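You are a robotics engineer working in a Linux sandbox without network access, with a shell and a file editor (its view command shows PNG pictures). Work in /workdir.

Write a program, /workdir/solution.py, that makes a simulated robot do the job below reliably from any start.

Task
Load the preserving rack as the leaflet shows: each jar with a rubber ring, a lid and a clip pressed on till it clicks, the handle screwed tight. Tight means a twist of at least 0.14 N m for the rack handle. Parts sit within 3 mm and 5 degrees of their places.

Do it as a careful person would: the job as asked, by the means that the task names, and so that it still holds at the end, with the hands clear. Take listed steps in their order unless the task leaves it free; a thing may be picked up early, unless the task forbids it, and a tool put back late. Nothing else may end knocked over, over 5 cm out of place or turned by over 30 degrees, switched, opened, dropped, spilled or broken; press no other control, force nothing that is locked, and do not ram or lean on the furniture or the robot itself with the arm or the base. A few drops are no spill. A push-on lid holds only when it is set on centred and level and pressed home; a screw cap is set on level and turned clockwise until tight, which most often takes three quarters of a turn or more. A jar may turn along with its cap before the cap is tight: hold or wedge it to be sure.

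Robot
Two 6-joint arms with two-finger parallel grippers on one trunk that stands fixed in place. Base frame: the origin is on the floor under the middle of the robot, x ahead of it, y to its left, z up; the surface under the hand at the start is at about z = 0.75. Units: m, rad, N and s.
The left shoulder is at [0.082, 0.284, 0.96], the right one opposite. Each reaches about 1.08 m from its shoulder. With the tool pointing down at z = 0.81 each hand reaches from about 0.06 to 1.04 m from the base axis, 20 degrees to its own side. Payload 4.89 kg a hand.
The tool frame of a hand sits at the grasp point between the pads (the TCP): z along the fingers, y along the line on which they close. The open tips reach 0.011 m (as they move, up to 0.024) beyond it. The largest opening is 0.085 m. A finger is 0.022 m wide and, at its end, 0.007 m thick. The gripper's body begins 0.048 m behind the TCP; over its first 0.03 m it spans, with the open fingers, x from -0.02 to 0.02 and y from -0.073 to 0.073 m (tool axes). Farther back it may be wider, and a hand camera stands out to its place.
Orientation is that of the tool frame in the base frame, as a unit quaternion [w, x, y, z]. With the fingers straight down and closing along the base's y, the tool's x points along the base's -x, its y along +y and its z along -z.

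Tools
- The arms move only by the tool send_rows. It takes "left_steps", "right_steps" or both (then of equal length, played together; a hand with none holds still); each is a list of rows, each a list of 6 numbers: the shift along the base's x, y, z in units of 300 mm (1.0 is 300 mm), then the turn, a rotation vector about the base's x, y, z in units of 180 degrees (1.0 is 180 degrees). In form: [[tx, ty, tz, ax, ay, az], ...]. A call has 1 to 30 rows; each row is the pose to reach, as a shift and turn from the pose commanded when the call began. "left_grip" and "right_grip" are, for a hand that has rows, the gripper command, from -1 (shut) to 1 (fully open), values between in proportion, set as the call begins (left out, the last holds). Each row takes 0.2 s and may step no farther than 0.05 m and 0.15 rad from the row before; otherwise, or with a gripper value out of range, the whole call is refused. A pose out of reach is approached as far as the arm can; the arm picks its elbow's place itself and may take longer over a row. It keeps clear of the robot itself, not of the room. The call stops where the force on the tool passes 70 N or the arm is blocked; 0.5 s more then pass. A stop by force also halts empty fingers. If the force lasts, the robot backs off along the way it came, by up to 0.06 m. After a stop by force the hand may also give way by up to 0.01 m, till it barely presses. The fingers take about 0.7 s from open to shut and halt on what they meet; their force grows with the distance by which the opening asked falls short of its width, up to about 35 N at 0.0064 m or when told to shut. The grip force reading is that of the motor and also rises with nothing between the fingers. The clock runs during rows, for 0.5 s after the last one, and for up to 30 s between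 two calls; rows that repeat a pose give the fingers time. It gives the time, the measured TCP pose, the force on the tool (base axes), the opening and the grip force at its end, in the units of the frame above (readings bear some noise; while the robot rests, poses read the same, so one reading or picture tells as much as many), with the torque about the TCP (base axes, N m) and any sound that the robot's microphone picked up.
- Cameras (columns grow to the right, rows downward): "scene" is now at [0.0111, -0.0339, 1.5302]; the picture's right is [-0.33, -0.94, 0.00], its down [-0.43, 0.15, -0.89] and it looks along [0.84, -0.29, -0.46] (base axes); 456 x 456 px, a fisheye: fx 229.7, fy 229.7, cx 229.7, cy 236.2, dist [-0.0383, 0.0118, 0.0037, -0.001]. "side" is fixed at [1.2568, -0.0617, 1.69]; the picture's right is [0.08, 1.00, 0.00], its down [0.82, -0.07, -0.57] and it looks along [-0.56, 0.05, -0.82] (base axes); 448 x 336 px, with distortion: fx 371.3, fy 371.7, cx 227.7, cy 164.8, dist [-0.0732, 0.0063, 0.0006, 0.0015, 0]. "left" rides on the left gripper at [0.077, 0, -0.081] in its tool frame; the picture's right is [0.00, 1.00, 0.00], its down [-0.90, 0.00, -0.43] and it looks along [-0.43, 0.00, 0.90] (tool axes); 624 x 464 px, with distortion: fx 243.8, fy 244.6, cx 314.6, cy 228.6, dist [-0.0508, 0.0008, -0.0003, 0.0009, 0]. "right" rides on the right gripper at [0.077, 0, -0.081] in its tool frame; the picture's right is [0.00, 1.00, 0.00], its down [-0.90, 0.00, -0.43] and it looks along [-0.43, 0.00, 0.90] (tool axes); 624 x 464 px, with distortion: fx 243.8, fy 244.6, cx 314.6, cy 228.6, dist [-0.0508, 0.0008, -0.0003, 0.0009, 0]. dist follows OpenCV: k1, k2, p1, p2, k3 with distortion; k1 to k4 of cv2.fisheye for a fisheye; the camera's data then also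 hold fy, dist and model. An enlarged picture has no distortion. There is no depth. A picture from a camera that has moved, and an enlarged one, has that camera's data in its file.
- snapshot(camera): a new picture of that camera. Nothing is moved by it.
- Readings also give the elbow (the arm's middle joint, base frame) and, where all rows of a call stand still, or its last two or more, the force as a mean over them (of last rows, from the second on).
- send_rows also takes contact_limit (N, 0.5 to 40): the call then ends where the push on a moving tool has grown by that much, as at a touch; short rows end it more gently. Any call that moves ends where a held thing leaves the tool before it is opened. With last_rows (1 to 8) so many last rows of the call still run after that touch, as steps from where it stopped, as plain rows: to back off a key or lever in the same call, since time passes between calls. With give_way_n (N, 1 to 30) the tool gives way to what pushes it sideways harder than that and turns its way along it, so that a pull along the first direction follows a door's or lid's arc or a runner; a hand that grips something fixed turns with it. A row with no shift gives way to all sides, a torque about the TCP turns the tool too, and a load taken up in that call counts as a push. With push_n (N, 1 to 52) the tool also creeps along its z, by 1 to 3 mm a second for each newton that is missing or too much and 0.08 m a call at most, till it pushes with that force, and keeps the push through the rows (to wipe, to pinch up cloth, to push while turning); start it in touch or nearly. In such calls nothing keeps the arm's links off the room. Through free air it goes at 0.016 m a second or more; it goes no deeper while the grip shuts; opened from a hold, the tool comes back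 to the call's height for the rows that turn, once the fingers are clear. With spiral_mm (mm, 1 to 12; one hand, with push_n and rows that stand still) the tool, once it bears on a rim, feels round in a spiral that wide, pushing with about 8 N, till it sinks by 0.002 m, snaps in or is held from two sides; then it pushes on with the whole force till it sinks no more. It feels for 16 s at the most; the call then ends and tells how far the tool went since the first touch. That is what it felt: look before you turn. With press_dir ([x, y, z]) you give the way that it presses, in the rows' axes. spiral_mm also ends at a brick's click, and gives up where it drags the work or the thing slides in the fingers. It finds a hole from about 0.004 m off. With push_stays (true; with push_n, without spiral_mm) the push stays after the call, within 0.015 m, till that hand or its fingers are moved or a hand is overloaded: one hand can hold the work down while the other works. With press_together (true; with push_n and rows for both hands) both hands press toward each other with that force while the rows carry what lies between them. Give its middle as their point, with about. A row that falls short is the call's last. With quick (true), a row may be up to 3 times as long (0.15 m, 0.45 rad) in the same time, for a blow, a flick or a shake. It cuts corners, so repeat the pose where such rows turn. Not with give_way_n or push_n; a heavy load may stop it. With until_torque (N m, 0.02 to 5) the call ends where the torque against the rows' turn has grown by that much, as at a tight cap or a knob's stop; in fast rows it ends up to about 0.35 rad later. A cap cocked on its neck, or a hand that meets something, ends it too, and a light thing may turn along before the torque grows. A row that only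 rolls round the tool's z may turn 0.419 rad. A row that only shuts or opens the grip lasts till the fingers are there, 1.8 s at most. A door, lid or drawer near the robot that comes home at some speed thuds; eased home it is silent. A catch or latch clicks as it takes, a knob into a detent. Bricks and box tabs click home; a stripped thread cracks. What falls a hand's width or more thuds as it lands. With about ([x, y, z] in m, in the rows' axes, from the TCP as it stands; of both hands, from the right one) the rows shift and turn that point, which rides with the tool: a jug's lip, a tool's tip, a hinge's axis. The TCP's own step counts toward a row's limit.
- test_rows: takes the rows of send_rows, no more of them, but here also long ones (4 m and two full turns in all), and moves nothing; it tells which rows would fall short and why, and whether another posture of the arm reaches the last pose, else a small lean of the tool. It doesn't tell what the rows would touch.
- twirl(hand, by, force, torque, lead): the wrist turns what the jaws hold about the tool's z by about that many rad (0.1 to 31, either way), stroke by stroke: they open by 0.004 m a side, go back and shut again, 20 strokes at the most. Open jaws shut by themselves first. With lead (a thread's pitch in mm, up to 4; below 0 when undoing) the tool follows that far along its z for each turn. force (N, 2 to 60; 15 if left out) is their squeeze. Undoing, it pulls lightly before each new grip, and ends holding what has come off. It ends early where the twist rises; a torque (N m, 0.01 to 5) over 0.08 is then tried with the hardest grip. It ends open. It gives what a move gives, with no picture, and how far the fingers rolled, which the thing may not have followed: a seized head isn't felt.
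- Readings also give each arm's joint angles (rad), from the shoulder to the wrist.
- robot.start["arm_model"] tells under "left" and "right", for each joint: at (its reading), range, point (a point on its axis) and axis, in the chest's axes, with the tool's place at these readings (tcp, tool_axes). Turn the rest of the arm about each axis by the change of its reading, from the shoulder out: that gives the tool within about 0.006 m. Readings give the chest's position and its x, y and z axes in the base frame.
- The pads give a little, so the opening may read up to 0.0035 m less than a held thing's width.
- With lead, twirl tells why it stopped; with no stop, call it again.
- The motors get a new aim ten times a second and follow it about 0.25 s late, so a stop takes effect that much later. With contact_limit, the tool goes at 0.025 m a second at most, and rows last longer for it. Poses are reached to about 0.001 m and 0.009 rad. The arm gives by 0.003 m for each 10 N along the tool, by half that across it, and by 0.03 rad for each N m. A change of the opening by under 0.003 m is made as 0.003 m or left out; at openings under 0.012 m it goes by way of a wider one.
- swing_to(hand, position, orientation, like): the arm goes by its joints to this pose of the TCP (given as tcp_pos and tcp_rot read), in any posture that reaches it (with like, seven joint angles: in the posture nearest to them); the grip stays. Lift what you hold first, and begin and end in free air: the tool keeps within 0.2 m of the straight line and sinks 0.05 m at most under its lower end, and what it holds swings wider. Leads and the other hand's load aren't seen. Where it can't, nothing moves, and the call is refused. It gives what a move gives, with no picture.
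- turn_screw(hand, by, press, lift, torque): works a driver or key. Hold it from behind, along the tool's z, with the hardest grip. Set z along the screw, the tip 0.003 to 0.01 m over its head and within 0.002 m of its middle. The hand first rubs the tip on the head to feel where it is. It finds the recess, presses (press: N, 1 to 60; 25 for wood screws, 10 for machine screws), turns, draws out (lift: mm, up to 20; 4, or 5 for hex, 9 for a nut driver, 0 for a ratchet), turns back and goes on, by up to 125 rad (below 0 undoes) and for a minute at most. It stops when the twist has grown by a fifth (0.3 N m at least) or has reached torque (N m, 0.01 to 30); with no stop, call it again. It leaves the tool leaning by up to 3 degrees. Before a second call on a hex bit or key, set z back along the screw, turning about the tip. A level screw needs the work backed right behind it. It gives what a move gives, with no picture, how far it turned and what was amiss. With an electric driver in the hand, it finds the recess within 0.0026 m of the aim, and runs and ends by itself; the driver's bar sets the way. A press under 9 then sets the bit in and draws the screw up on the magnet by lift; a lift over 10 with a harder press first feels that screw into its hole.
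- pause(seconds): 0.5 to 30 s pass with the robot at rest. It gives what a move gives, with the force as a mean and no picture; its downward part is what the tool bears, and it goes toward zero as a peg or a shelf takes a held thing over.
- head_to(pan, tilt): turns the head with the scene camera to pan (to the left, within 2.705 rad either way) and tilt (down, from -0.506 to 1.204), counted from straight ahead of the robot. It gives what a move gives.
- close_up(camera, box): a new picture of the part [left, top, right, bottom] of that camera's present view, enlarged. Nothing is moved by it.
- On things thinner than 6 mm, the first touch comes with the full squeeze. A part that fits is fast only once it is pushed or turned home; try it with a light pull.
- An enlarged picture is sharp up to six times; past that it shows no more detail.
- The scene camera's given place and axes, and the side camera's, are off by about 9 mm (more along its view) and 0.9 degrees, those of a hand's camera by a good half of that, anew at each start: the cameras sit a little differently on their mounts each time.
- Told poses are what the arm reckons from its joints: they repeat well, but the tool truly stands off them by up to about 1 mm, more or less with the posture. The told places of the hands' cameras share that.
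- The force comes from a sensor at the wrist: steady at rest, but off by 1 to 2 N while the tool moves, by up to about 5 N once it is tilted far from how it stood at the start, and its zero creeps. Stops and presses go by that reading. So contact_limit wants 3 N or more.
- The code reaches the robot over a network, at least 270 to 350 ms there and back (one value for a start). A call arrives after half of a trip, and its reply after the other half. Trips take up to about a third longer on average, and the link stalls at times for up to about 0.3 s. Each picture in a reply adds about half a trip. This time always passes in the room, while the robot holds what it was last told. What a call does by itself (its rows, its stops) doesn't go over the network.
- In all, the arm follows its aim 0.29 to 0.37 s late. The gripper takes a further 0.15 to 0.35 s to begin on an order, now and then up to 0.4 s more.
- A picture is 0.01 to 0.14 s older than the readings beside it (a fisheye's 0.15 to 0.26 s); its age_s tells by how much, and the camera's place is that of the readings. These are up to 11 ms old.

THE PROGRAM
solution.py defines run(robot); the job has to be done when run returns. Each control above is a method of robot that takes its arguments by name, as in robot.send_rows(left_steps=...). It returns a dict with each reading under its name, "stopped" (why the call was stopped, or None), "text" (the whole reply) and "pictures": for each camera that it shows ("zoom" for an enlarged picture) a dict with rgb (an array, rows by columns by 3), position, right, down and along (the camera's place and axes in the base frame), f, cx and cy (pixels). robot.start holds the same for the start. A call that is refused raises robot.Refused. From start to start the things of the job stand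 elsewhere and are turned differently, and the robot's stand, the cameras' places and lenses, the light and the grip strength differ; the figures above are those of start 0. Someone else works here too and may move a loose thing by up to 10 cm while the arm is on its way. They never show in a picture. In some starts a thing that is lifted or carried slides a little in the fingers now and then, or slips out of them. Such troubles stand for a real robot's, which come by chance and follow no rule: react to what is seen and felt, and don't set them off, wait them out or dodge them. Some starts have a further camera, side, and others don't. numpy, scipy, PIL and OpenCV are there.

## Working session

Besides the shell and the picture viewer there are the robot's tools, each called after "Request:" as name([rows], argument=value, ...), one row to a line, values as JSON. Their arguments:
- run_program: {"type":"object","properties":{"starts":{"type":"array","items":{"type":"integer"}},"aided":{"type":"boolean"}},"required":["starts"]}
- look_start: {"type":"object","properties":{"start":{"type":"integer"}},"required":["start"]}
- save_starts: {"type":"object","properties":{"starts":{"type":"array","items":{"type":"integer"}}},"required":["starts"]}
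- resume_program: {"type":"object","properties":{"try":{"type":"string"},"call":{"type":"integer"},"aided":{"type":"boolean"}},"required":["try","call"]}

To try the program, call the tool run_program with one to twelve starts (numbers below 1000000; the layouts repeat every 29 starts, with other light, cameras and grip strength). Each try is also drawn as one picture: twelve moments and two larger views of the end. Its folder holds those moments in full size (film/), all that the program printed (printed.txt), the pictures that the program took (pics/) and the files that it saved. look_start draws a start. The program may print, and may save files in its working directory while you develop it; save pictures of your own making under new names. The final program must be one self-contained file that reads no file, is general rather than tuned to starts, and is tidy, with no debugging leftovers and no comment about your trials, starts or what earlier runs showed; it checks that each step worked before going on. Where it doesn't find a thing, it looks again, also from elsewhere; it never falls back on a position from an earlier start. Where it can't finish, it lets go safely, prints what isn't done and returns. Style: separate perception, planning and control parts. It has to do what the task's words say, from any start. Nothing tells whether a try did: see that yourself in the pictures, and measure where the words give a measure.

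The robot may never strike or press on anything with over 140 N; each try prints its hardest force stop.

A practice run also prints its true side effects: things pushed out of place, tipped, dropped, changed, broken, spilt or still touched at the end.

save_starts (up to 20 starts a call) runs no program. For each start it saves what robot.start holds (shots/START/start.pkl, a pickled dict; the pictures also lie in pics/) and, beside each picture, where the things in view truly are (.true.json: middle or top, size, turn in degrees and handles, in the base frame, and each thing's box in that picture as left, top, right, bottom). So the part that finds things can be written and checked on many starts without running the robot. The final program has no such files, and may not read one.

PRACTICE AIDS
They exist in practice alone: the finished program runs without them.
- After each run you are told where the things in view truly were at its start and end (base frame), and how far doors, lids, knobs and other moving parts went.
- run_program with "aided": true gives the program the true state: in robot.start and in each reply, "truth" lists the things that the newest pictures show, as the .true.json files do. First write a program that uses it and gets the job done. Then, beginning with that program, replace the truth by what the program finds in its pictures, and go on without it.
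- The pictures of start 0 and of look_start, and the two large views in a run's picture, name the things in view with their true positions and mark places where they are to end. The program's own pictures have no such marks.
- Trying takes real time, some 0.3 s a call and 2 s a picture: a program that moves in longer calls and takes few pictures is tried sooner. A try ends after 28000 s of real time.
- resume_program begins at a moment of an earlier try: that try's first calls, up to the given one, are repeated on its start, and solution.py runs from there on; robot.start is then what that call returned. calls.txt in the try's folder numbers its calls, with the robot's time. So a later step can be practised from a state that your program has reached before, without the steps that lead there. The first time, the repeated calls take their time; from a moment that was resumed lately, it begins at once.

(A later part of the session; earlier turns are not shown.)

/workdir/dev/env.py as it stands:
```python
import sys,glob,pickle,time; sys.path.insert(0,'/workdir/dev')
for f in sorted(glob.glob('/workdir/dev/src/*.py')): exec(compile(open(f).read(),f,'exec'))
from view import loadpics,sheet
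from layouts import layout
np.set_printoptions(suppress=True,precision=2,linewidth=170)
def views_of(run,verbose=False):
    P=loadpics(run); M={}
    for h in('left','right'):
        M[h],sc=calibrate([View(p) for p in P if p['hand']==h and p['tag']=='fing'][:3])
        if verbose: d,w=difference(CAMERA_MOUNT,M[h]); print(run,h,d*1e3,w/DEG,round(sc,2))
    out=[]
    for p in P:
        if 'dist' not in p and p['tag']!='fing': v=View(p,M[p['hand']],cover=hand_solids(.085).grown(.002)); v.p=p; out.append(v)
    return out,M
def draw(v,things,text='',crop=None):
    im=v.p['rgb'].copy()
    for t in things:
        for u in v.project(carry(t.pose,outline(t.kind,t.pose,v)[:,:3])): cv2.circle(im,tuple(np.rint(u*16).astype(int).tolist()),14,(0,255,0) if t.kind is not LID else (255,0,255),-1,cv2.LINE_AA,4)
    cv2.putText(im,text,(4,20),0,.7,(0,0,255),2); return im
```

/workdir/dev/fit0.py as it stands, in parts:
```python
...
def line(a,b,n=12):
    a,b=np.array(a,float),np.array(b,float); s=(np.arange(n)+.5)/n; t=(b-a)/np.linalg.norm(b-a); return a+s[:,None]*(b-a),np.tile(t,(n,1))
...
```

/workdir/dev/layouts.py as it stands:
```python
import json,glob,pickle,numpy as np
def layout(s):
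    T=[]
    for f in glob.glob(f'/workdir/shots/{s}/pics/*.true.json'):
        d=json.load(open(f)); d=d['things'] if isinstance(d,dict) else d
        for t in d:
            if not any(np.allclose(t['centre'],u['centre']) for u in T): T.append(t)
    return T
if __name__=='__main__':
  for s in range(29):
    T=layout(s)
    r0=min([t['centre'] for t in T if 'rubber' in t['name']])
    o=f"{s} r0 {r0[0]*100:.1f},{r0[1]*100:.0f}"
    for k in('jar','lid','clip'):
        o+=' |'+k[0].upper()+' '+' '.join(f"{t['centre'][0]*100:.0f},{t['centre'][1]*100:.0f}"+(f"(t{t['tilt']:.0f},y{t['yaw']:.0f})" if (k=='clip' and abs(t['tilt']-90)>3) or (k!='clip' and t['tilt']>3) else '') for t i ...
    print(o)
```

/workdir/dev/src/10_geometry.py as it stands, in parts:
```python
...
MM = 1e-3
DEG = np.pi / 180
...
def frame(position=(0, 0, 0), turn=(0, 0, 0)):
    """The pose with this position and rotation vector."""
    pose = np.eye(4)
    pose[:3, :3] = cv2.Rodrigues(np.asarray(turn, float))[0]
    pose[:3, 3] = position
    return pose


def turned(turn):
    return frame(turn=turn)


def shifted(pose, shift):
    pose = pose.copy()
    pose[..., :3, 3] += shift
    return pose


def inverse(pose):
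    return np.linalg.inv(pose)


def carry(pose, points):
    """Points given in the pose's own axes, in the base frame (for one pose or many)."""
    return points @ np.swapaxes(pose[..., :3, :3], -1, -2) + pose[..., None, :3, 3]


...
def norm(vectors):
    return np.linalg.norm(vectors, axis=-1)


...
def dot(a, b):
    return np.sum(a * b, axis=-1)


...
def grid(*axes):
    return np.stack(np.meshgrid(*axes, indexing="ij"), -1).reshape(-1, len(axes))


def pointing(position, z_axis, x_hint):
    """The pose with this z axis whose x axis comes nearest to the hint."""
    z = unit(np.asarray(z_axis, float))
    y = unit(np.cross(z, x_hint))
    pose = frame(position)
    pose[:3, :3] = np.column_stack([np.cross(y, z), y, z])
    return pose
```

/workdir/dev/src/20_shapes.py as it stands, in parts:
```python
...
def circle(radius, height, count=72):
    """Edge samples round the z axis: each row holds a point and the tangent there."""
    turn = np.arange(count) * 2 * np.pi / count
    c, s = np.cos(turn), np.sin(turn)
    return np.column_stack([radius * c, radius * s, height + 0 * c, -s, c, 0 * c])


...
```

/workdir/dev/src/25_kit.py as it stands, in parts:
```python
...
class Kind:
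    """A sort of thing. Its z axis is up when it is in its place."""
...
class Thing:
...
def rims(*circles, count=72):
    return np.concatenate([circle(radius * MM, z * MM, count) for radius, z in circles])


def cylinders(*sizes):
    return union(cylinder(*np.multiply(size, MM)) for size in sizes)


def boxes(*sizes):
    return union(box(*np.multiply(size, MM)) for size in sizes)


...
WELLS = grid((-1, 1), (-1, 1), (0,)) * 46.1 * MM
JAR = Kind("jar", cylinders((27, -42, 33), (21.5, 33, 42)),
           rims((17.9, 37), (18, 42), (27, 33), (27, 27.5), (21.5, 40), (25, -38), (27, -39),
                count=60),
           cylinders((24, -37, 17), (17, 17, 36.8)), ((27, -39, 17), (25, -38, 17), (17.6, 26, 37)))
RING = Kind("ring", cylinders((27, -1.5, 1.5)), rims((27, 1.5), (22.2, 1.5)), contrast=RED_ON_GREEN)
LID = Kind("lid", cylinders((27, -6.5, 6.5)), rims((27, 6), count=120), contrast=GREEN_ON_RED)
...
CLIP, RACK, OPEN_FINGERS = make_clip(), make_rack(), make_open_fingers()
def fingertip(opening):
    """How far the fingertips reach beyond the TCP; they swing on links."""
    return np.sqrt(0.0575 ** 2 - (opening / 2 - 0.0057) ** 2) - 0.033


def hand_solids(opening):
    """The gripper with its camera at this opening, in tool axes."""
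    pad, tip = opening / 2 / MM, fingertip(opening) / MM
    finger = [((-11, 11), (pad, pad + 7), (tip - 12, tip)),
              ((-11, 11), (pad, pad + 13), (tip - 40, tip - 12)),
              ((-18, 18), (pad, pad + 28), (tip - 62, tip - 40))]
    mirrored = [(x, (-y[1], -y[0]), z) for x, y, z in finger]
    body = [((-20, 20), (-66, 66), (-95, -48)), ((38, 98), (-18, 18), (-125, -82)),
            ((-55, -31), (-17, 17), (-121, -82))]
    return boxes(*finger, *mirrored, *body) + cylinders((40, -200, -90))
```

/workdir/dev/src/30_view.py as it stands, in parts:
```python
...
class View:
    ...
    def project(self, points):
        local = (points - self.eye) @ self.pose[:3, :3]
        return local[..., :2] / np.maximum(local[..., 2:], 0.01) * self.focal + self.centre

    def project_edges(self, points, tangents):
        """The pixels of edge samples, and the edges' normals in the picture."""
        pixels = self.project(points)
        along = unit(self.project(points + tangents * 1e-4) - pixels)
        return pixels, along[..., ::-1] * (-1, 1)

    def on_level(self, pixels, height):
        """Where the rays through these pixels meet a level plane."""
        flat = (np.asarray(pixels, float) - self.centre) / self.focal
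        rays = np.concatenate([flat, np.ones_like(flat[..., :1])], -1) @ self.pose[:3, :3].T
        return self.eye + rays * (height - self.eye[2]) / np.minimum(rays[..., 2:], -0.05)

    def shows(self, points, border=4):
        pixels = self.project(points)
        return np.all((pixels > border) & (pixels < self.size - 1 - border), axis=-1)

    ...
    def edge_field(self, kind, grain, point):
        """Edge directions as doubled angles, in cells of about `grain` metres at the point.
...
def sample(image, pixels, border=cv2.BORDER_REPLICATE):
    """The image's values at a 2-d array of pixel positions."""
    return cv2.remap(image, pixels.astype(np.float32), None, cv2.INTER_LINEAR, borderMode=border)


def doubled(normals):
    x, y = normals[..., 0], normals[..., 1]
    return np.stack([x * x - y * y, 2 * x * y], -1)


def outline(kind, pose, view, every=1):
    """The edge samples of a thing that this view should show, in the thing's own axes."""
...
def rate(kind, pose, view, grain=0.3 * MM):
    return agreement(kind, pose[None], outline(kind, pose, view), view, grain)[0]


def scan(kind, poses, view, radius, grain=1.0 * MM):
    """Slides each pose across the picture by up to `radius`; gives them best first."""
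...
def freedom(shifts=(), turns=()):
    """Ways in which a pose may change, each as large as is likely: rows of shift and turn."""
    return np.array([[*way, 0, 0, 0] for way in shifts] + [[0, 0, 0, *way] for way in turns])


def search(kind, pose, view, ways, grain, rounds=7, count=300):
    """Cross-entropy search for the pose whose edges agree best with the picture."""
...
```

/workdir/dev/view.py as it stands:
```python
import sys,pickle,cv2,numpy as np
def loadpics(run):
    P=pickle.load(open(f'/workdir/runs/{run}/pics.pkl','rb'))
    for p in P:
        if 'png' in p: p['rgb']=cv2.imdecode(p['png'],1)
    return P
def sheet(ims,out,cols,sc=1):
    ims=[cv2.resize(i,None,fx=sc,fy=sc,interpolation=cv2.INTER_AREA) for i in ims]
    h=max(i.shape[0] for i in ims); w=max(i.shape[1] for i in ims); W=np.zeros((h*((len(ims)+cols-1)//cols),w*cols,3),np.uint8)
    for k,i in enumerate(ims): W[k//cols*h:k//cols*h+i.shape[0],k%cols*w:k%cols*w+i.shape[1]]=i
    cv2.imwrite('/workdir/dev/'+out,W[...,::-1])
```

```bash
cd /workdir && cat > dev/src/32_locate.py <<'E'


def postures(kind):
    """The ways in which a loose thing of this kind may stand, lie or lean."""
    spins = [turned(Z * turn) for turn in np.arange(24) * 15 * DEG]
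    lying = turned(X * 90 * DEG)
    if kind is JAR:
        return [np.eye(4)] + [spin @ lying for spin in spins]
    if kind is CLIP:
        leans = [turned(np.multiply(way, 22 * DEG)) for way in (0 * X, X, -X, Y, -Y)]
        return spins[:12] + [spin @ lean @ lying for spin in spins for lean in leans]
    if kind in (LID, RING):
        return [np.eye(4)] + [spin @ turned(X * 20 * DEG) for spin in spins[::3]]
    return [np.eye(4)]


def lowest(kind, pose):
    return carry(pose, kind.points)[:, 2].min()


def free_ways(kind, pose, view, across, deep, turn):
    """All the ways a thing can move, but for a round thing's spin."""
    sight = pointing(0 * Z, pose[:3, 3] - view.eye, view.pose[:3, 0])[:3, :3].T
    axes = pose[:3, :3].T[:2 if kind.round else 3]
    return freedom(sight * [[across], [across], [deep]], axes * turn)


def locate(kind, view, guesses, radius, keep=3):
    """The best match for a thing within `radius` of the guessed poses, or None."""
    results = []
    for guess in scan(kind, guesses, view, radius)[:keep]:
        pose = guess.pose
        for grain, size in ((1.0 * MM, 1), (0.5 * MM, 0.5)):
            ways = free_ways(kind, pose, view, 1.5 * MM, 7 * MM, 8 * DEG) * size
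            pose = search(kind, pose, view, ways, grain)
        pose = fit(kind, pose, [view], free_ways(kind, pose, view, 2 * MM, 4 * MM, 4 * DEG))
        results.append(Thing(kind, pose, rate(kind, pose, view)))
    return max(results, key=lambda thing: thing.score, default=None)
E
cat > /tmp/t4.py <<'E'
exec(open('/workdir/dev/env.py').read())
kind={'jar':JAR,'lid':LID,'clip':CLIP,'ring':RING,'handle':HANDLE}[sys.argv[1]]; ims=[]; E=[]
rng=np.random.default_rng(0)
for s in(2,9,11,23,4):
    vs,M=views_of(f'011_start{s}')
    for v in vs:
        if v.p['tag']!=kind.name: continue
        c=v.p['centre']; t0=time.time(); G=[]
        off=rng.uniform(-.008,.008,3)*[1,1,0]
        for P in postures(kind):
            z={'ring':.7705,'handle':.882}.get(kind.name,.756-lowest(kind,P)); G.append(shifted(P,v.on_level(v.project(c+off),z)))
        th=locate(kind,v,G,.015)
        e=(th.position-c)*1e3; E.append([*e,th.tilt/DEG-v.p['tilt'],th.score,time.time()-t0,v.p['tilt'],s]); ims.append(draw(v,[th],f"{s} {e.round(1)} t{th.tilt/DEG:.0f}/{v.p['tilt']} {th.score:.2f}"))
E=np.array(E); print('n',len(E),'median',np.median(E,0)[:6],'mad',np.median(np.abs(E-np.median(E,0)),0)[:5]*1.48,'min score',E[:,4].min())
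o=np.argsort(-(norm(E[:,:3]-np.median(E[:,:3],0))+np.abs(E[:,3])/2)); print(E[o[:7]])
sheet([ims[i] for i in list(o[:5])+[o[len(o)//2]]],sys.argv[2],3,.8)
E
python3 /tmp/t4.py clip a.png & python3 /tmp/t4.py jar b.png > /tmp/o2; wait; cat /tmp/o2;  python3 /tmp/t4.py lid c.png & python3 /tmp/t4.py ring d.png > /tmp/o2; wait; cat /tmp/o2; python3 /tmp/t4.py handle e.png
```

```text
Traceback (most recent call last):
  File "/tmp/t4.py", line 13, in <module>
    e=(th.position-c)*1e3; E.append([*e,th.tilt/DEG-v.p['tilt'],th.score,time.time()-t0,v.p['tilt'],s]); ims.append(draw(v,[th],f"{s} {e.round(1)} t{th.tilt/DEG:.0f}/{v.p['tilt']} {th.score:.2f}"))
       ^^^^^^^^^^^
AttributeError: 'NoneType' object has no attribute 'position'
Traceback (most recent call last):
  File "/tmp/t4.py", line 13, in <module>
    e=(th.position-c)*1e3; E.append([*e,th.tilt/DEG-v.p['tilt'],th.score,time.time()-t0,v.p['tilt'],s]); ims.append(draw(v,[th],f"{s} {e.round(1)} t{th.tilt/DEG:.0f}/{v.p['tilt']} {th.score:.2f}"))
       ^^^^^^^^^^^
AttributeError: 'NoneType' object has no attribute 'position'
Traceback (most recent call last):
  File "/tmp/t4.py", line 13, in <module>
    e=(th.position-c)*1e3; E.append([*e,th.tilt/DEG-v.p['tilt'],th.score,time.time()-t0,v.p['tilt'],s]); ims.append(draw(v,[th],f"{s} {e.round(1)} t{th.tilt/DEG:.0f}/{v.p['tilt']} {th.score:.2f}"))
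       ^^^^^^^^^^^
AttributeError: 'NoneType' object has no attribute 'position'
Traceback (most recent call last):
  File "/tmp/t4.py", line 13, in <module>
    e=(th.position-c)*1e3; E.append([*e,th.tilt/DEG-v.p['tilt'],th.score,time.time()-t0,v.p['tilt'],s]); ims.append(draw(v,[th],f"{s} {e.round(1)} t{th.tilt/DEG:.0f}/{v.p['tilt']} {th.score:.2f}"))
       ^^^^^^^^^^^
AttributeError: 'NoneType' object has no attribute 'position'
Traceback (most recent call last):
  File "/tmp/t4.py", line 13, in <module>
    e=(th.position-c)*1e3; E.append([*e,th.tilt/DEG-v.p['tilt'],th.score,time.time()-t0,v.p['tilt'],s]); ims.append(draw(v,[th],f"{s} {e.round(1)} t{th.tilt/DEG:.0f}/{v.p['tilt']} {th.score:.2f}"))
       ^^^^^^^^^^^
AttributeError: 'NoneType' object has no attribute 'position'
```

```bash
cd /workdir && python3 - <<'E'
p='dev/src/25_kit.py'; s=open(p).read()
i=s.index("def hand_solids")
s=s[:i]+'''def gripper_solids(opening):
    """The fingers and the palm at this opening, in tool axes."""
    pad, tip = opening / 2 / MM, fingertip(opening) / MM
    finger = [((-11, 11), (pad, pad + 7), (tip - 12, tip)),
              ((-11, 11), (pad, pad + 13), (tip - 40, tip - 12)),
              ((-18, 18), (pad, pad + 28), (tip - 62, tip - 40))]
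    mirrored = [(x, (-y[1], -y[0]), z) for x, y, z in finger]
    return boxes(*finger, *mirrored, ((-20, 20), (-66, 66), (-95, -48)))


WRIST_AND_CAMERA = cylinders((40, -200, -90)) + boxes(((38, 98), (-18, 18), (-125, -82)),
                                                      ((-55, -31), (-17, 17), (-121, -82)))
'''
open(p,'w').write(s)
E
sed -i 's/hand_solids/gripper_solids/' dev/env.py
python3 /tmp/t4.py clip a.png & python3 /tmp/t4.py jar b.png > /tmp/o2; wait; cat /tmp/o2;  python3 /tmp/t4.py lid c.png & python3 /tmp/t4.py ring d.png > /tmp/o2; wait; cat /tmp/o2; python3 /tmp/t4.py handle e.png
```

```text
n 40 median [ 0.56 -0.32 -1.87 -0.23  0.6   0.45] mad [1.33 0.92 3.17 2.27 0.08] min score 0.5162889324796683
[[  5.41  -7.75 -19.24  -1.54   0.62   0.46  90.    23.  ]
 [  0.09   2.67  -8.05 -15.55   0.74   0.53 117.    11.  ]
 [  6.08   0.45 -10.24  -6.73   0.54   0.56  90.    23.  ]
 [ -1.1   -1.8   -5.7  -17.1    0.78   0.48 117.    11.  ]
 [  2.97   3.85 -10.72  -2.73   0.71   0.37  77.     2.  ]
 [  3.48  -1.71  -6.1   12.     0.53   0.42  90.    11.  ]
 [  3.61   2.79 -10.61   0.74   0.59   0.46  90.    11.  ]]
n 40 median [ 0.48 -0.15 -0.14  0.82  0.56  0.5 ] mad [1.05 0.67 1.12 1.14 0.04] min score 0.35566578435467827
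[[17.81  2.79  5.27 -8.65  0.41  0.45 90.    4.  ]
 [ 4.79  0.02  1.37 12.83  0.36  0.5  90.    4.  ]
 [-4.31  0.13  1.19  7.48  0.4   0.6  90.    9.  ]
 [ 3.25  2.19 -4.11  5.07  0.56  0.49  0.   23.  ]
 [ 2.15 -1.51 -7.56  0.27  0.49  0.47  0.    2.  ]
 [ 2.07 -2.84 -5.01  2.38  0.57  0.49  0.   11.  ]
 [-1.77  0.16 -2.4   7.45  0.36  0.46 90.   23.  ]]
n 40 median [-0.23  0.05 -0.22  0.24  0.86  0.13] mad [1.22 0.51 0.74 0.46 0.05] min score 0.7523099020686566
[[ 3.17  0.13 -0.03 34.39  0.85  0.13  0.   23.  ]
 [ 0.99 -1.31  0.16 26.83  0.82  0.13  0.    4.  ]
 [-1.04  1.27  4.17 -4.31  0.83  0.13 18.   23.  ]
 [ 0.03  1.89  4.69 -2.98  0.76  0.14 22.   23.  ]
 [-0.65  1.77  4.04 -4.26  0.79  0.12 21.   11.  ]
 [-2.2   1.65  3.64 -3.81  0.75  0.18 25.    9.  ]
 [-3.06  1.79  2.55 -3.09  0.79  0.13 18.    9.  ]]
n 10 median [ 0.18 -0.3  -1.88  1.92  0.83  0.14] mad [0.56 0.45 0.25 1.07 0.02] min score 0.8084647785103353
[[ 0.26  0.57 -1.89 28.53  0.85  0.16  0.    2.  ]
 [ 0.82 -0.22 -1.76 27.48  0.83  0.14  0.   23.  ]
 [ 1.4  -0.38 -1.87  2.41  0.82  0.13  0.   23.  ]
 [ 0.71  0.29 -2.04  2.08  0.84  0.17  0.    2.  ]
 [-0.75 -0.64 -2.3   1.36  0.82  0.13  0.    9.  ]
 [-0.97 -0.72 -2.04  0.93  0.85  0.13  0.    9.  ]
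 [ 0.08 -0.07 -1.4   1.84  0.81  0.14  0.    4.  ]]
n 10 median [ 0.53  0.58 14.86  0.6   0.68  0.12] mad [0.51 0.99 1.31 0.24 0.06] min score 0.6141332104619791
[[-0.1   1.46 12.48  0.64  0.75  0.11  0.   11.  ]
 [-0.14 -1.31 13.94  0.58  0.66  0.11  0.    9.  ]
 [ 0.74  1.79 13.17  0.5   0.73  0.12  0.    2.  ]
 [ 1.99 -0.07 15.37  0.9   0.61  0.11  0.   23.  ]
 [ 1.15  0.62 15.99  1.05  0.66  0.12  0.    2.  ]
 [ 0.34  0.84 13.34  0.39  0.74  0.11  0.   23.  ]
 [ 0.05 -0.29 15.5   0.62  0.69  0.12  0.    9.  ]]
```

```bash
cd /workdir && python3 -c "
import cv2,numpy as np
a,b,e=[cv2.imread(f'dev/{n}.png') for n in 'abe']
w=min(a.shape[1],b.shape[1],e.shape[1]); h=a.shape[0]//2
cv2.imwrite('dev/a.png',np.vstack([a[:h,:w],b[b.shape[0]//2:,:w],e[:e.shape[0]//2,:w]]))"
```

```text
(no output)
```

View /workdir/dev/a.png

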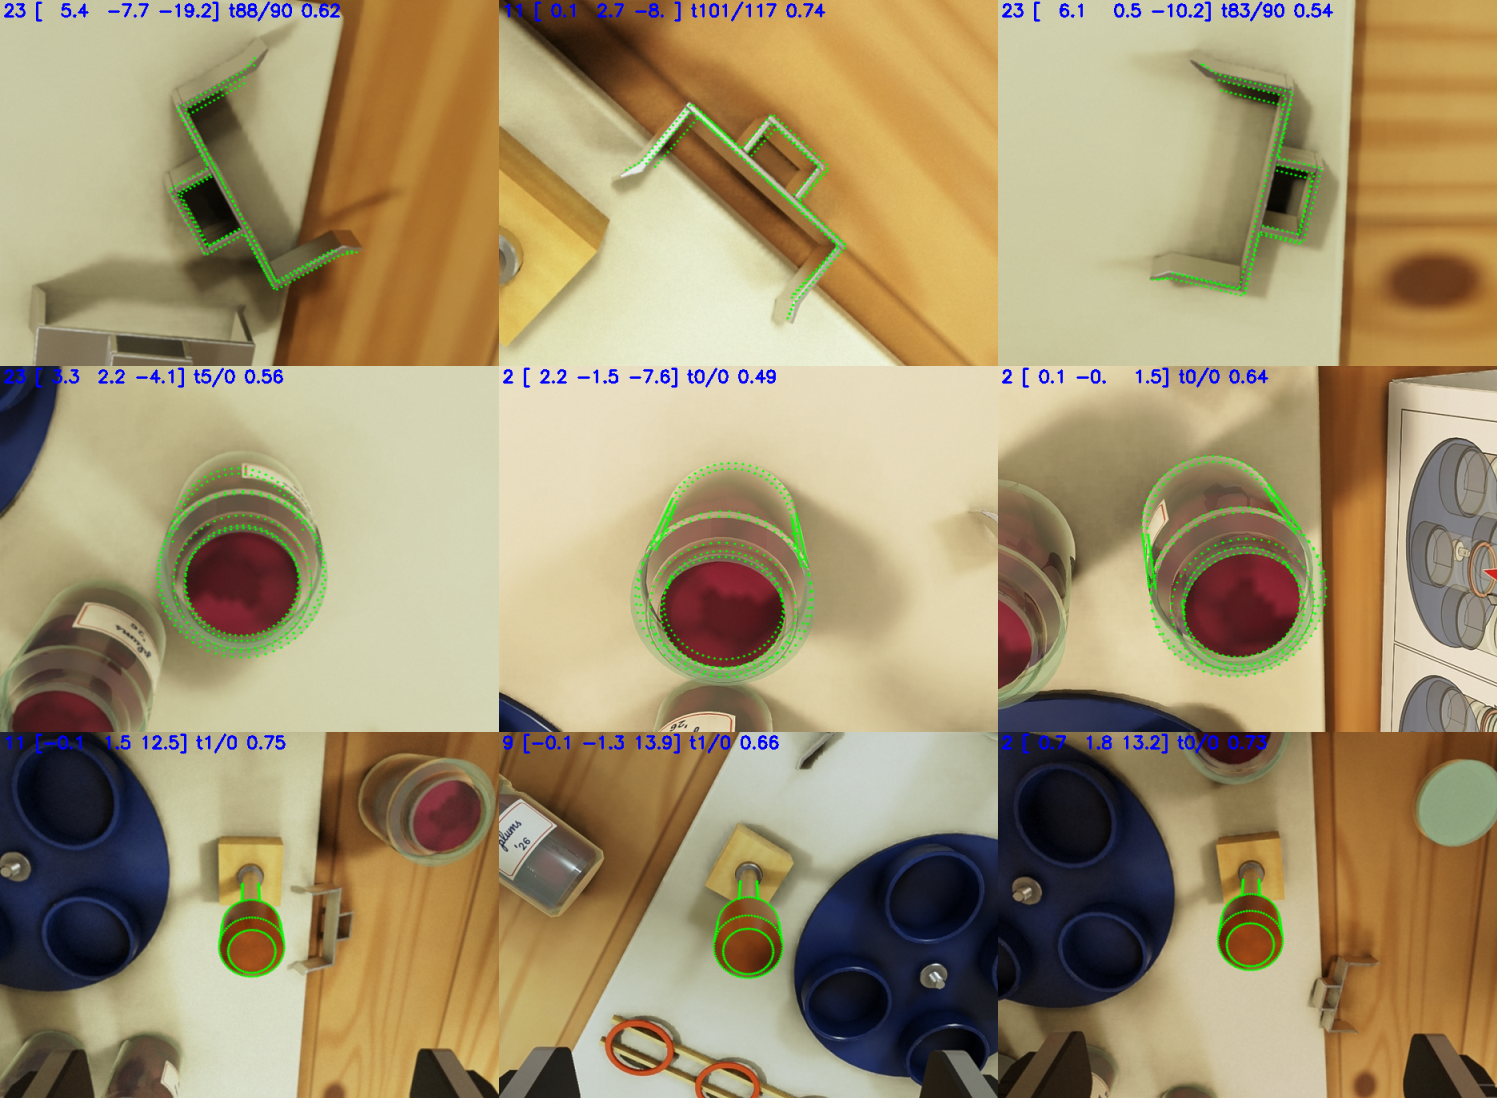

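```bash
cd /workdir && cat > /tmp/t5.py <<'E'
exec(open('/workdir/dev/env.py').read())
rs=np.arange(15,29.1,.25); zs=np.arange(-45,46,.5); A={}; 
XY=freedom([X*MM*2,Y*MM*2])
for s in(2,9,11,23,4):
    vs,M=views_of(f'011_start{s}')
    for v in vs:
        if v.p['tag']!='jar': continue
        c=v.p['centre'].copy(); up=v.p['tilt']<5
        if up: pose=frame(c); ways=XY
        else:
            t=[t for t in layout(s) if np.allclose(t['centre'],c)][0]; pose=frame(c,Z*t['yaw']*DEG)@turned(X*np.pi/2); ways=freedom([X*MM*.5,Y*MM*.5],[Z*DEG*.5])
        K=Kind('j',JAR.solids,rims((17.9,37),(18,42),(27,33)),JAR.opaque) if up else JAR
        pose=fit(K,pose,[v],ways)
        eye=carry(inverse(pose),v.eye[None])[0]; a0=np.arctan2(eye[1],eye[0]); im,cell=v.edge_field(JAR,.0002,c)
        for name,arc in(('near',np.linspace(-1.4,1.4,40)),('far',np.linspace(1.7,4.58,40))):
            a=a0+arc; G=grid(zs,rs)*MM; P=np.stack([G[:,1:]*np.cos(a),G[:,1:]*np.sin(a),G[:,:1]+0*a],-1); T=np.stack([-np.sin(a),np.cos(a),0*a],-1)@pose[:3,:3].T
            px,n=v.project_edges(carry(pose,P.reshape(-1,3)).reshape(P.shape),T)
            A.setdefault((up,name),[]).append(dot(sample(im,(px+.5)/cell-.5),doubled(n)).mean(1).reshape(len(zs),len(rs)))
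from scipy.ndimage import maximum_filter
for k in A:
    m=np.mean(A[k],0); pk=np.argwhere((m==maximum_filter(m,(7,5)))&(m>.4)); print(k,len(A[k]),sorted([(float(round(m[i,j],2)),float(rs[j]),float(zs[i])) for i,j in pk])[::-1][:14])
E
python3 /tmp/t5.py; cat > /tmp/t6.py <<'E'
exec(open('/workdir/dev/env.py').read())
D=[]
for s in(2,9,11,23,4):
    vs,M=views_of(f'011_start{s}')
    for v in vs:
        if v.p['tag']!='clip': continue
        c=v.p['centre'].copy(); t=[t for t in layout(s) if np.allclose(t['centre'],c)][0]
        if t['tilt'] not in(0,90) or c[2]<.7685: continue
        c[2]=.769 if t['tilt'] else .7824
        pose=frame(c,Z*t['yaw']*DEG)@turned(X*t['tilt']*DEG); ways=freedom([X*MM,Y*MM],[Z*DEG])
        pose=search(CLIP,pose,v,ways*.7,.0004); pose=fit(CLIP,pose,[v],ways); D.append((v,pose,t)); 
print(len(D),np.mean([p[:3,3]-t['centre'] for v,p,t in D],0)*1e3,np.std([p[:3,3]-t['centre'] for v,p,t in D],0)*1e3, np.mean([p[:3,:3].T@(p[:3,3]-t['centre']) for v,p,t in D if t['tilt']],0)*1e3)
ims=[]
for v,p,t in D[::5][:6]:
    c=v.project(p[:3,3]).astype(int); v2=v; im=cv2.resize(v.p['rgb'],None,fx=2,fy=2,interpolation=cv2.INTER_CUBIC)
    for u in v.project(carry(p,outline(CLIP,p,v)[:,:3])): cv2.circle(im,tuple(np.rint((u*2+.5)*16).astype(int).tolist()),16,(0,160,255),-1,cv2.LINE_AA,4)
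    ims.append(im[max(0,c[1]*2-300):c[1]*2+300,max(0,c[0]*2-300):c[0]*2+300])
sheet(ims,'a.png',3,.85)
E
python3 /tmp/t6.py
```

```text
(True, 'near') 34 [(0.89, 17.75, 42.0), (0.72, 25.0, 25.0), (0.69, 27.0, 26.5), (0.67, 17.5, 36.0), (0.63, 27.0, 32.5), (0.61, 20.75, 32.0), (0.53, 27.25, -39.0), (0.51, 27.25, 11.5), (0.47, 27.25, -13.0), (0.45, 24.25, -37.5), (0.44, 27.25, -29.5), (0.44, 25.25, -19.0), (0.44, 25.0, -23.0), (0.43, 19.75, 42.0)]
(True, 'far') 34 [(0.9, 17.5, 37.5), (0.58, 18.0, 42.5), (0.57, 21.5, 40.0), (0.51, 27.0, 33.0), (0.47, 25.0, 24.5), (0.4, 26.5, 17.5)]
(False, 'near') 6 [(0.58, 19.0, -44.0), (0.57, 20.75, -44.0), (0.51, 24.0, -42.5), (0.48, 19.0, 42.5), (0.48, 17.0, 37.0), (0.45, 26.25, 33.0), (0.44, 27.0, -39.5), (0.41, 21.25, -38.5), (0.41, 20.25, -39.0)]
(False, 'far') 6 []
26 [ 0.09 -0.21  0.06] [0.33 0.5  0.14] [-0.08  0.   -0.01]
```

View /workdir/dev/a.png

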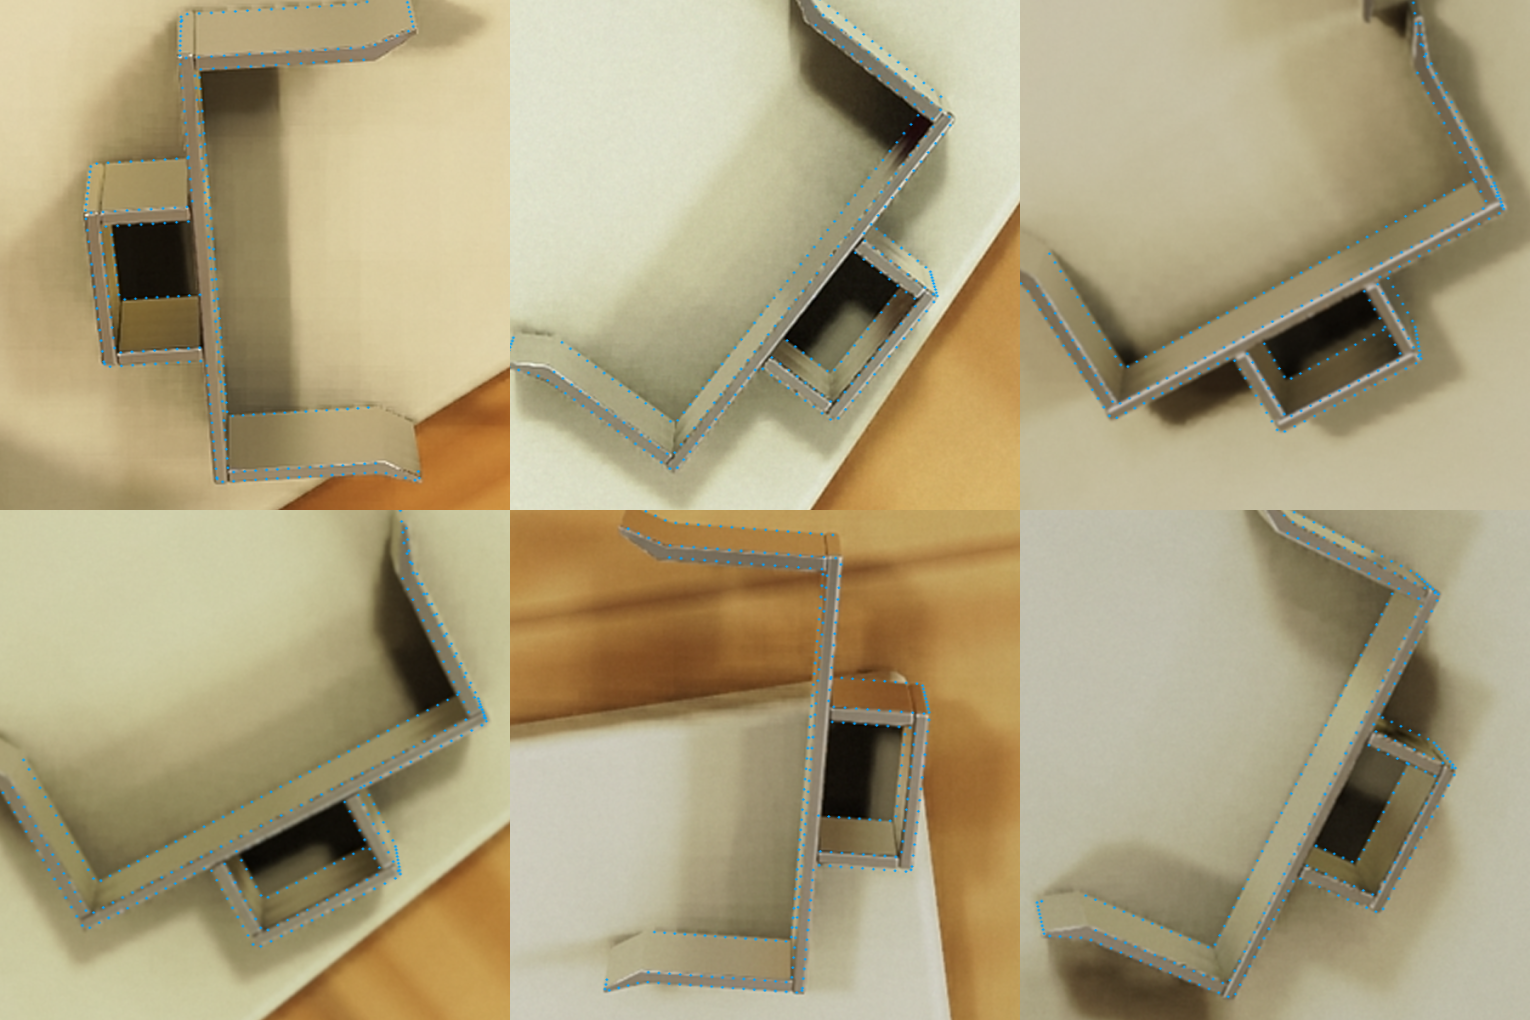

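```bash
cd /workdir && python3 - <<'E'
p='dev/src/25_kit.py'; s=open(p).read()
i=s.index('JAR = Kind'); j=s.index('RING = Kind')
s=s[:i]+'''JAR = Kind("jar", cylinders((27, -42, 33), (21.5, 33, 42)),
           np.r_[rims((17.55, 37.2), (17.8, 42), count=120),
                 rims((27, 33), (27, 26.5), (25, 25), (21.5, 40), (27.1, -39), count=60)],
           cylinders((24, -37, 17), (17, 17, 36.8)), ((27, -39, 17), (24.6, -38, 17), (17.6, 26, 37)))
'''+s[j:]
open(p,'w').write(s)
E
cat > /tmp/t7.py <<'E'
exec(open('/workdir/dev/env.py').read())
ims=[]
for s in(1,2,4,5,9,11,20,23):
    vs,M=views_of(f'010_start{s}'); T=layout(s); r0=np.array(min(t['centre'] for t in T if 'rubber' in t['name'])); rack=r0+[.155,.17,0]; rack[2]=.767
    A=[v for v in vs if v.p['tag']=='all']
    pose=fit(RACK,search(RACK,frame(rack),A[1],freedom([X*.002,Y*.002],[Z*DEG]),.001),[A[1]],freedom([X*.002,Y*.002],[Z*DEG]),[.003,.002,.002])
    def col(P,r=.004):
        o=[]
        for v in A:
            Q=np.array(P)+grid((-r,0,r),(-r,0,r),(0,))
            if v.shows(Q).all(): l=np.median(sample(v.log,v.project(Q)[None])[0],0); o.append([l[0]-l[1],l[2]-l[1],l[1]])
        return np.round(o[-1],2).tolist() if o else None
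    g=lambda n:[t['centre'] for t in T if n in t['name']]
    print(s,((pose[:3,3]-rack)*1e3)[:2],'brdR',col(rack+[-.1,-.12,0],.01),'brdL',col(rack+[-.14,.22,0],.01),'wood',col(rack+[-.25,-.3,0],.01),'rack',col(rack+[.08,0,0]),'lid',col(g('lid')[1]),'ring',col(r0+[0,.0246,.001],.0002),'plum',col(np.array(sorted(g('jar'))[2])+[0,0,.037]),'knob',col(rack+[-.155,0,.13]))
    if s in(1,4,9,23):
        G=grid(np.arange(.35,-.35,-.0015),np.arange(.45,-.45,-.0015),(0,)).reshape(467,600,3)+rack-[0,0,.005]; im=np.zeros((467,600,3),np.uint8)
        for v in (A[0],A[2],A[1]):
            m=v.shows(G); im[m]=sample(v.p['rgb'],v.project(G))[m]
        for k in range(-3,4): cv2.line(im,(0,int((.35-k*.1)/.0015)),(8,int((.35-k*.1)/.0015)),(0,0,255),2)
        for k in range(-4,5): cv2.line(im,(int((.45-k*.1)/.0015),0),(int((.45-k*.1)/.0015),8),(0,0,255),2)
        ims.append(im)
sheet(ims,'a.png',2)
E
python3 /tmp/t7.py
```

```text
1 [-1.16  0.61] brdR [0.009999999776482582, -0.10999999940395355, 5.309999942779541] brdL [0.009999999776482582, -0.11999999731779099, 5.489999771118164] wood [0.27000001072883606, -0.5600000023841858, 4.940000057220459] rack [-0.20000000298023224, 0.5299999713897705, 3.9800000190734863] lid [-0.18000000715255737, -0.20999999344348907, 5.139999866485596] ring [0.7099999785423279, -0.4399999976158142, 4.460000038146973] plum [0.9100000262260437, 0.03999999910593033, 3.759999990463257] knob [0.6100000143051147, -0.8199999928474426, 4.460000038146973]
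2 [0.02 0.55] brdR [0.10999999940395355, -0.27000001072883606, 5.170000076293945] brdL [0.03999999910593033, -0.12999999523162842, 5.449999809265137] wood [0.4699999988079071, -0.6800000071525574, 4.480000019073486] rack [-0.11999999731779099, 0.44999998807907104, 3.930000066757202] lid [-0.14000000059604645, -0.25, 5.170000076293945] ring [1.0700000524520874, -0.47999998927116394, 3.7899999618530273] plum [0.9399999976158142, 0.07999999821186066, 3.6600000858306885] knob [0.6600000262260437, -0.7699999809265137, 4.449999809265137]
4 [-0.65  0.71] brdR [0.07000000029802322, -0.14000000059604645, 5.320000171661377] brdL [0.009999999776482582, -0.07999999821186066, 5.429999828338623] wood [0.3199999928474426, -0.6000000238418579, 4.96999979019165] rack [-0.07000000029802322, 0.4099999964237213, 3.9800000190734863] lid [-0.11999999731779099, -0.23000000417232513, 5.190000057220459] ring [0.8199999928474426, -0.5799999833106995, 4.46999979019165] plum [0.8899999856948853, 0.07000000029802322, 3.7899999618530273] knob [0.6899999976158142, -0.8199999928474426, 4.449999809265137]
5 [-0.66 -0.95] brdR [0.029999999329447746, -0.07999999821186066, 5.380000114440918] brdL [0.029999999329447746, -0.05999999865889549, 5.400000095367432] wood [0.3700000047683716, -0.6399999856948853, 4.730000019073486] rack [-0.12999999523162842, 0.5199999809265137, 4.170000076293945] lid [-0.09000000357627869, -0.2199999988079071, 5.119999885559082] ring [0.6000000238418579, -0.5899999737739563, 4.75] plum [0.949999988079071, 0.07000000029802322, 3.799999952316284] knob [0.6200000047683716, -0.8999999761581421, 4.590000152587891]
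9 [-1.75 -0.22] brdR [-0.019999999552965164, -0.10999999940395355, 5.28000020980835] brdL [-0.009999999776482582, -0.05999999865889549, 5.46999979019165] wood [0.20999999344348907, -0.4699999988079071, 5.019999980926514] rack [-0.2199999988079071, 0.5400000214576721, 3.9200000762939453] lid [-0.23000000417232513, -0.12999999523162842, 5.25] ring [0.7799999713897705, -0.46000000834465027, 4.389999866485596] plum [0.8100000023841858, 0.12999999523162842, 3.7100000381469727] knob [0.5, -0.5799999833106995, 4.53000020980835]
11 [-1.18 -0.17] brdR [-0.0, -0.14000000059604645, 5.409999847412109] brdL [0.029999999329447746, -0.10999999940395355, 5.380000114440918] wood [0.25999999046325684, -0.6000000238418579, 5.03000020980835] rack [-0.1599999964237213, 0.4300000071525574, 4.0] lid [-0.1599999964237213, -0.20999999344348907, 5.170000076293945] ring [0.7400000095367432, -0.5299999713897705, 4.559999942779541] plum [0.9100000262260437, 0.05999999865889549, 3.6500000953674316] knob [0.6399999856948853, -0.8299999833106995, 4.489999771118164]
20 [-1.56  0.32] brdR [0.05000000074505806, -0.1599999964237213, 5.329999923706055] brdL [-0.0, -0.1599999964237213, 5.260000228881836] wood [0.33000001311302185, -0.6000000238418579, 4.880000114440918] rack [-0.10999999940395355, 0.44999998807907104, 3.930000066757202] lid [-0.14000000059604645, -0.18000000715255737, 5.239999771118164] ring [0.8199999928474426, -0.5299999713897705, 4.46999979019165] plum [0.8799999952316284, 0.05000000074505806, 3.640000104904175] knob [0.6700000166893005, -0.8100000023841858, 4.440000057220459]
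23 [1.03 0.27] brdR [0.019999999552965164, -0.14000000059604645, 5.340000152587891] brdL [-0.0, -0.14000000059604645, 5.409999847412109] wood [0.4399999976158142, -0.6399999856948853, 4.449999809265137] rack [-0.12999999523162842, 0.47999998927116394, 3.9000000953674316] lid [-0.12999999523162842, -0.25999999046325684, 4.949999809265137] ring [0.8199999928474426, -0.550000011920929, 4.440000057220459] plum [0.8600000143051147, 0.05999999865889549, 3.640000104904175] knob [0.6899999976158142, -0.800000011920929, 4.309999942779541]
```

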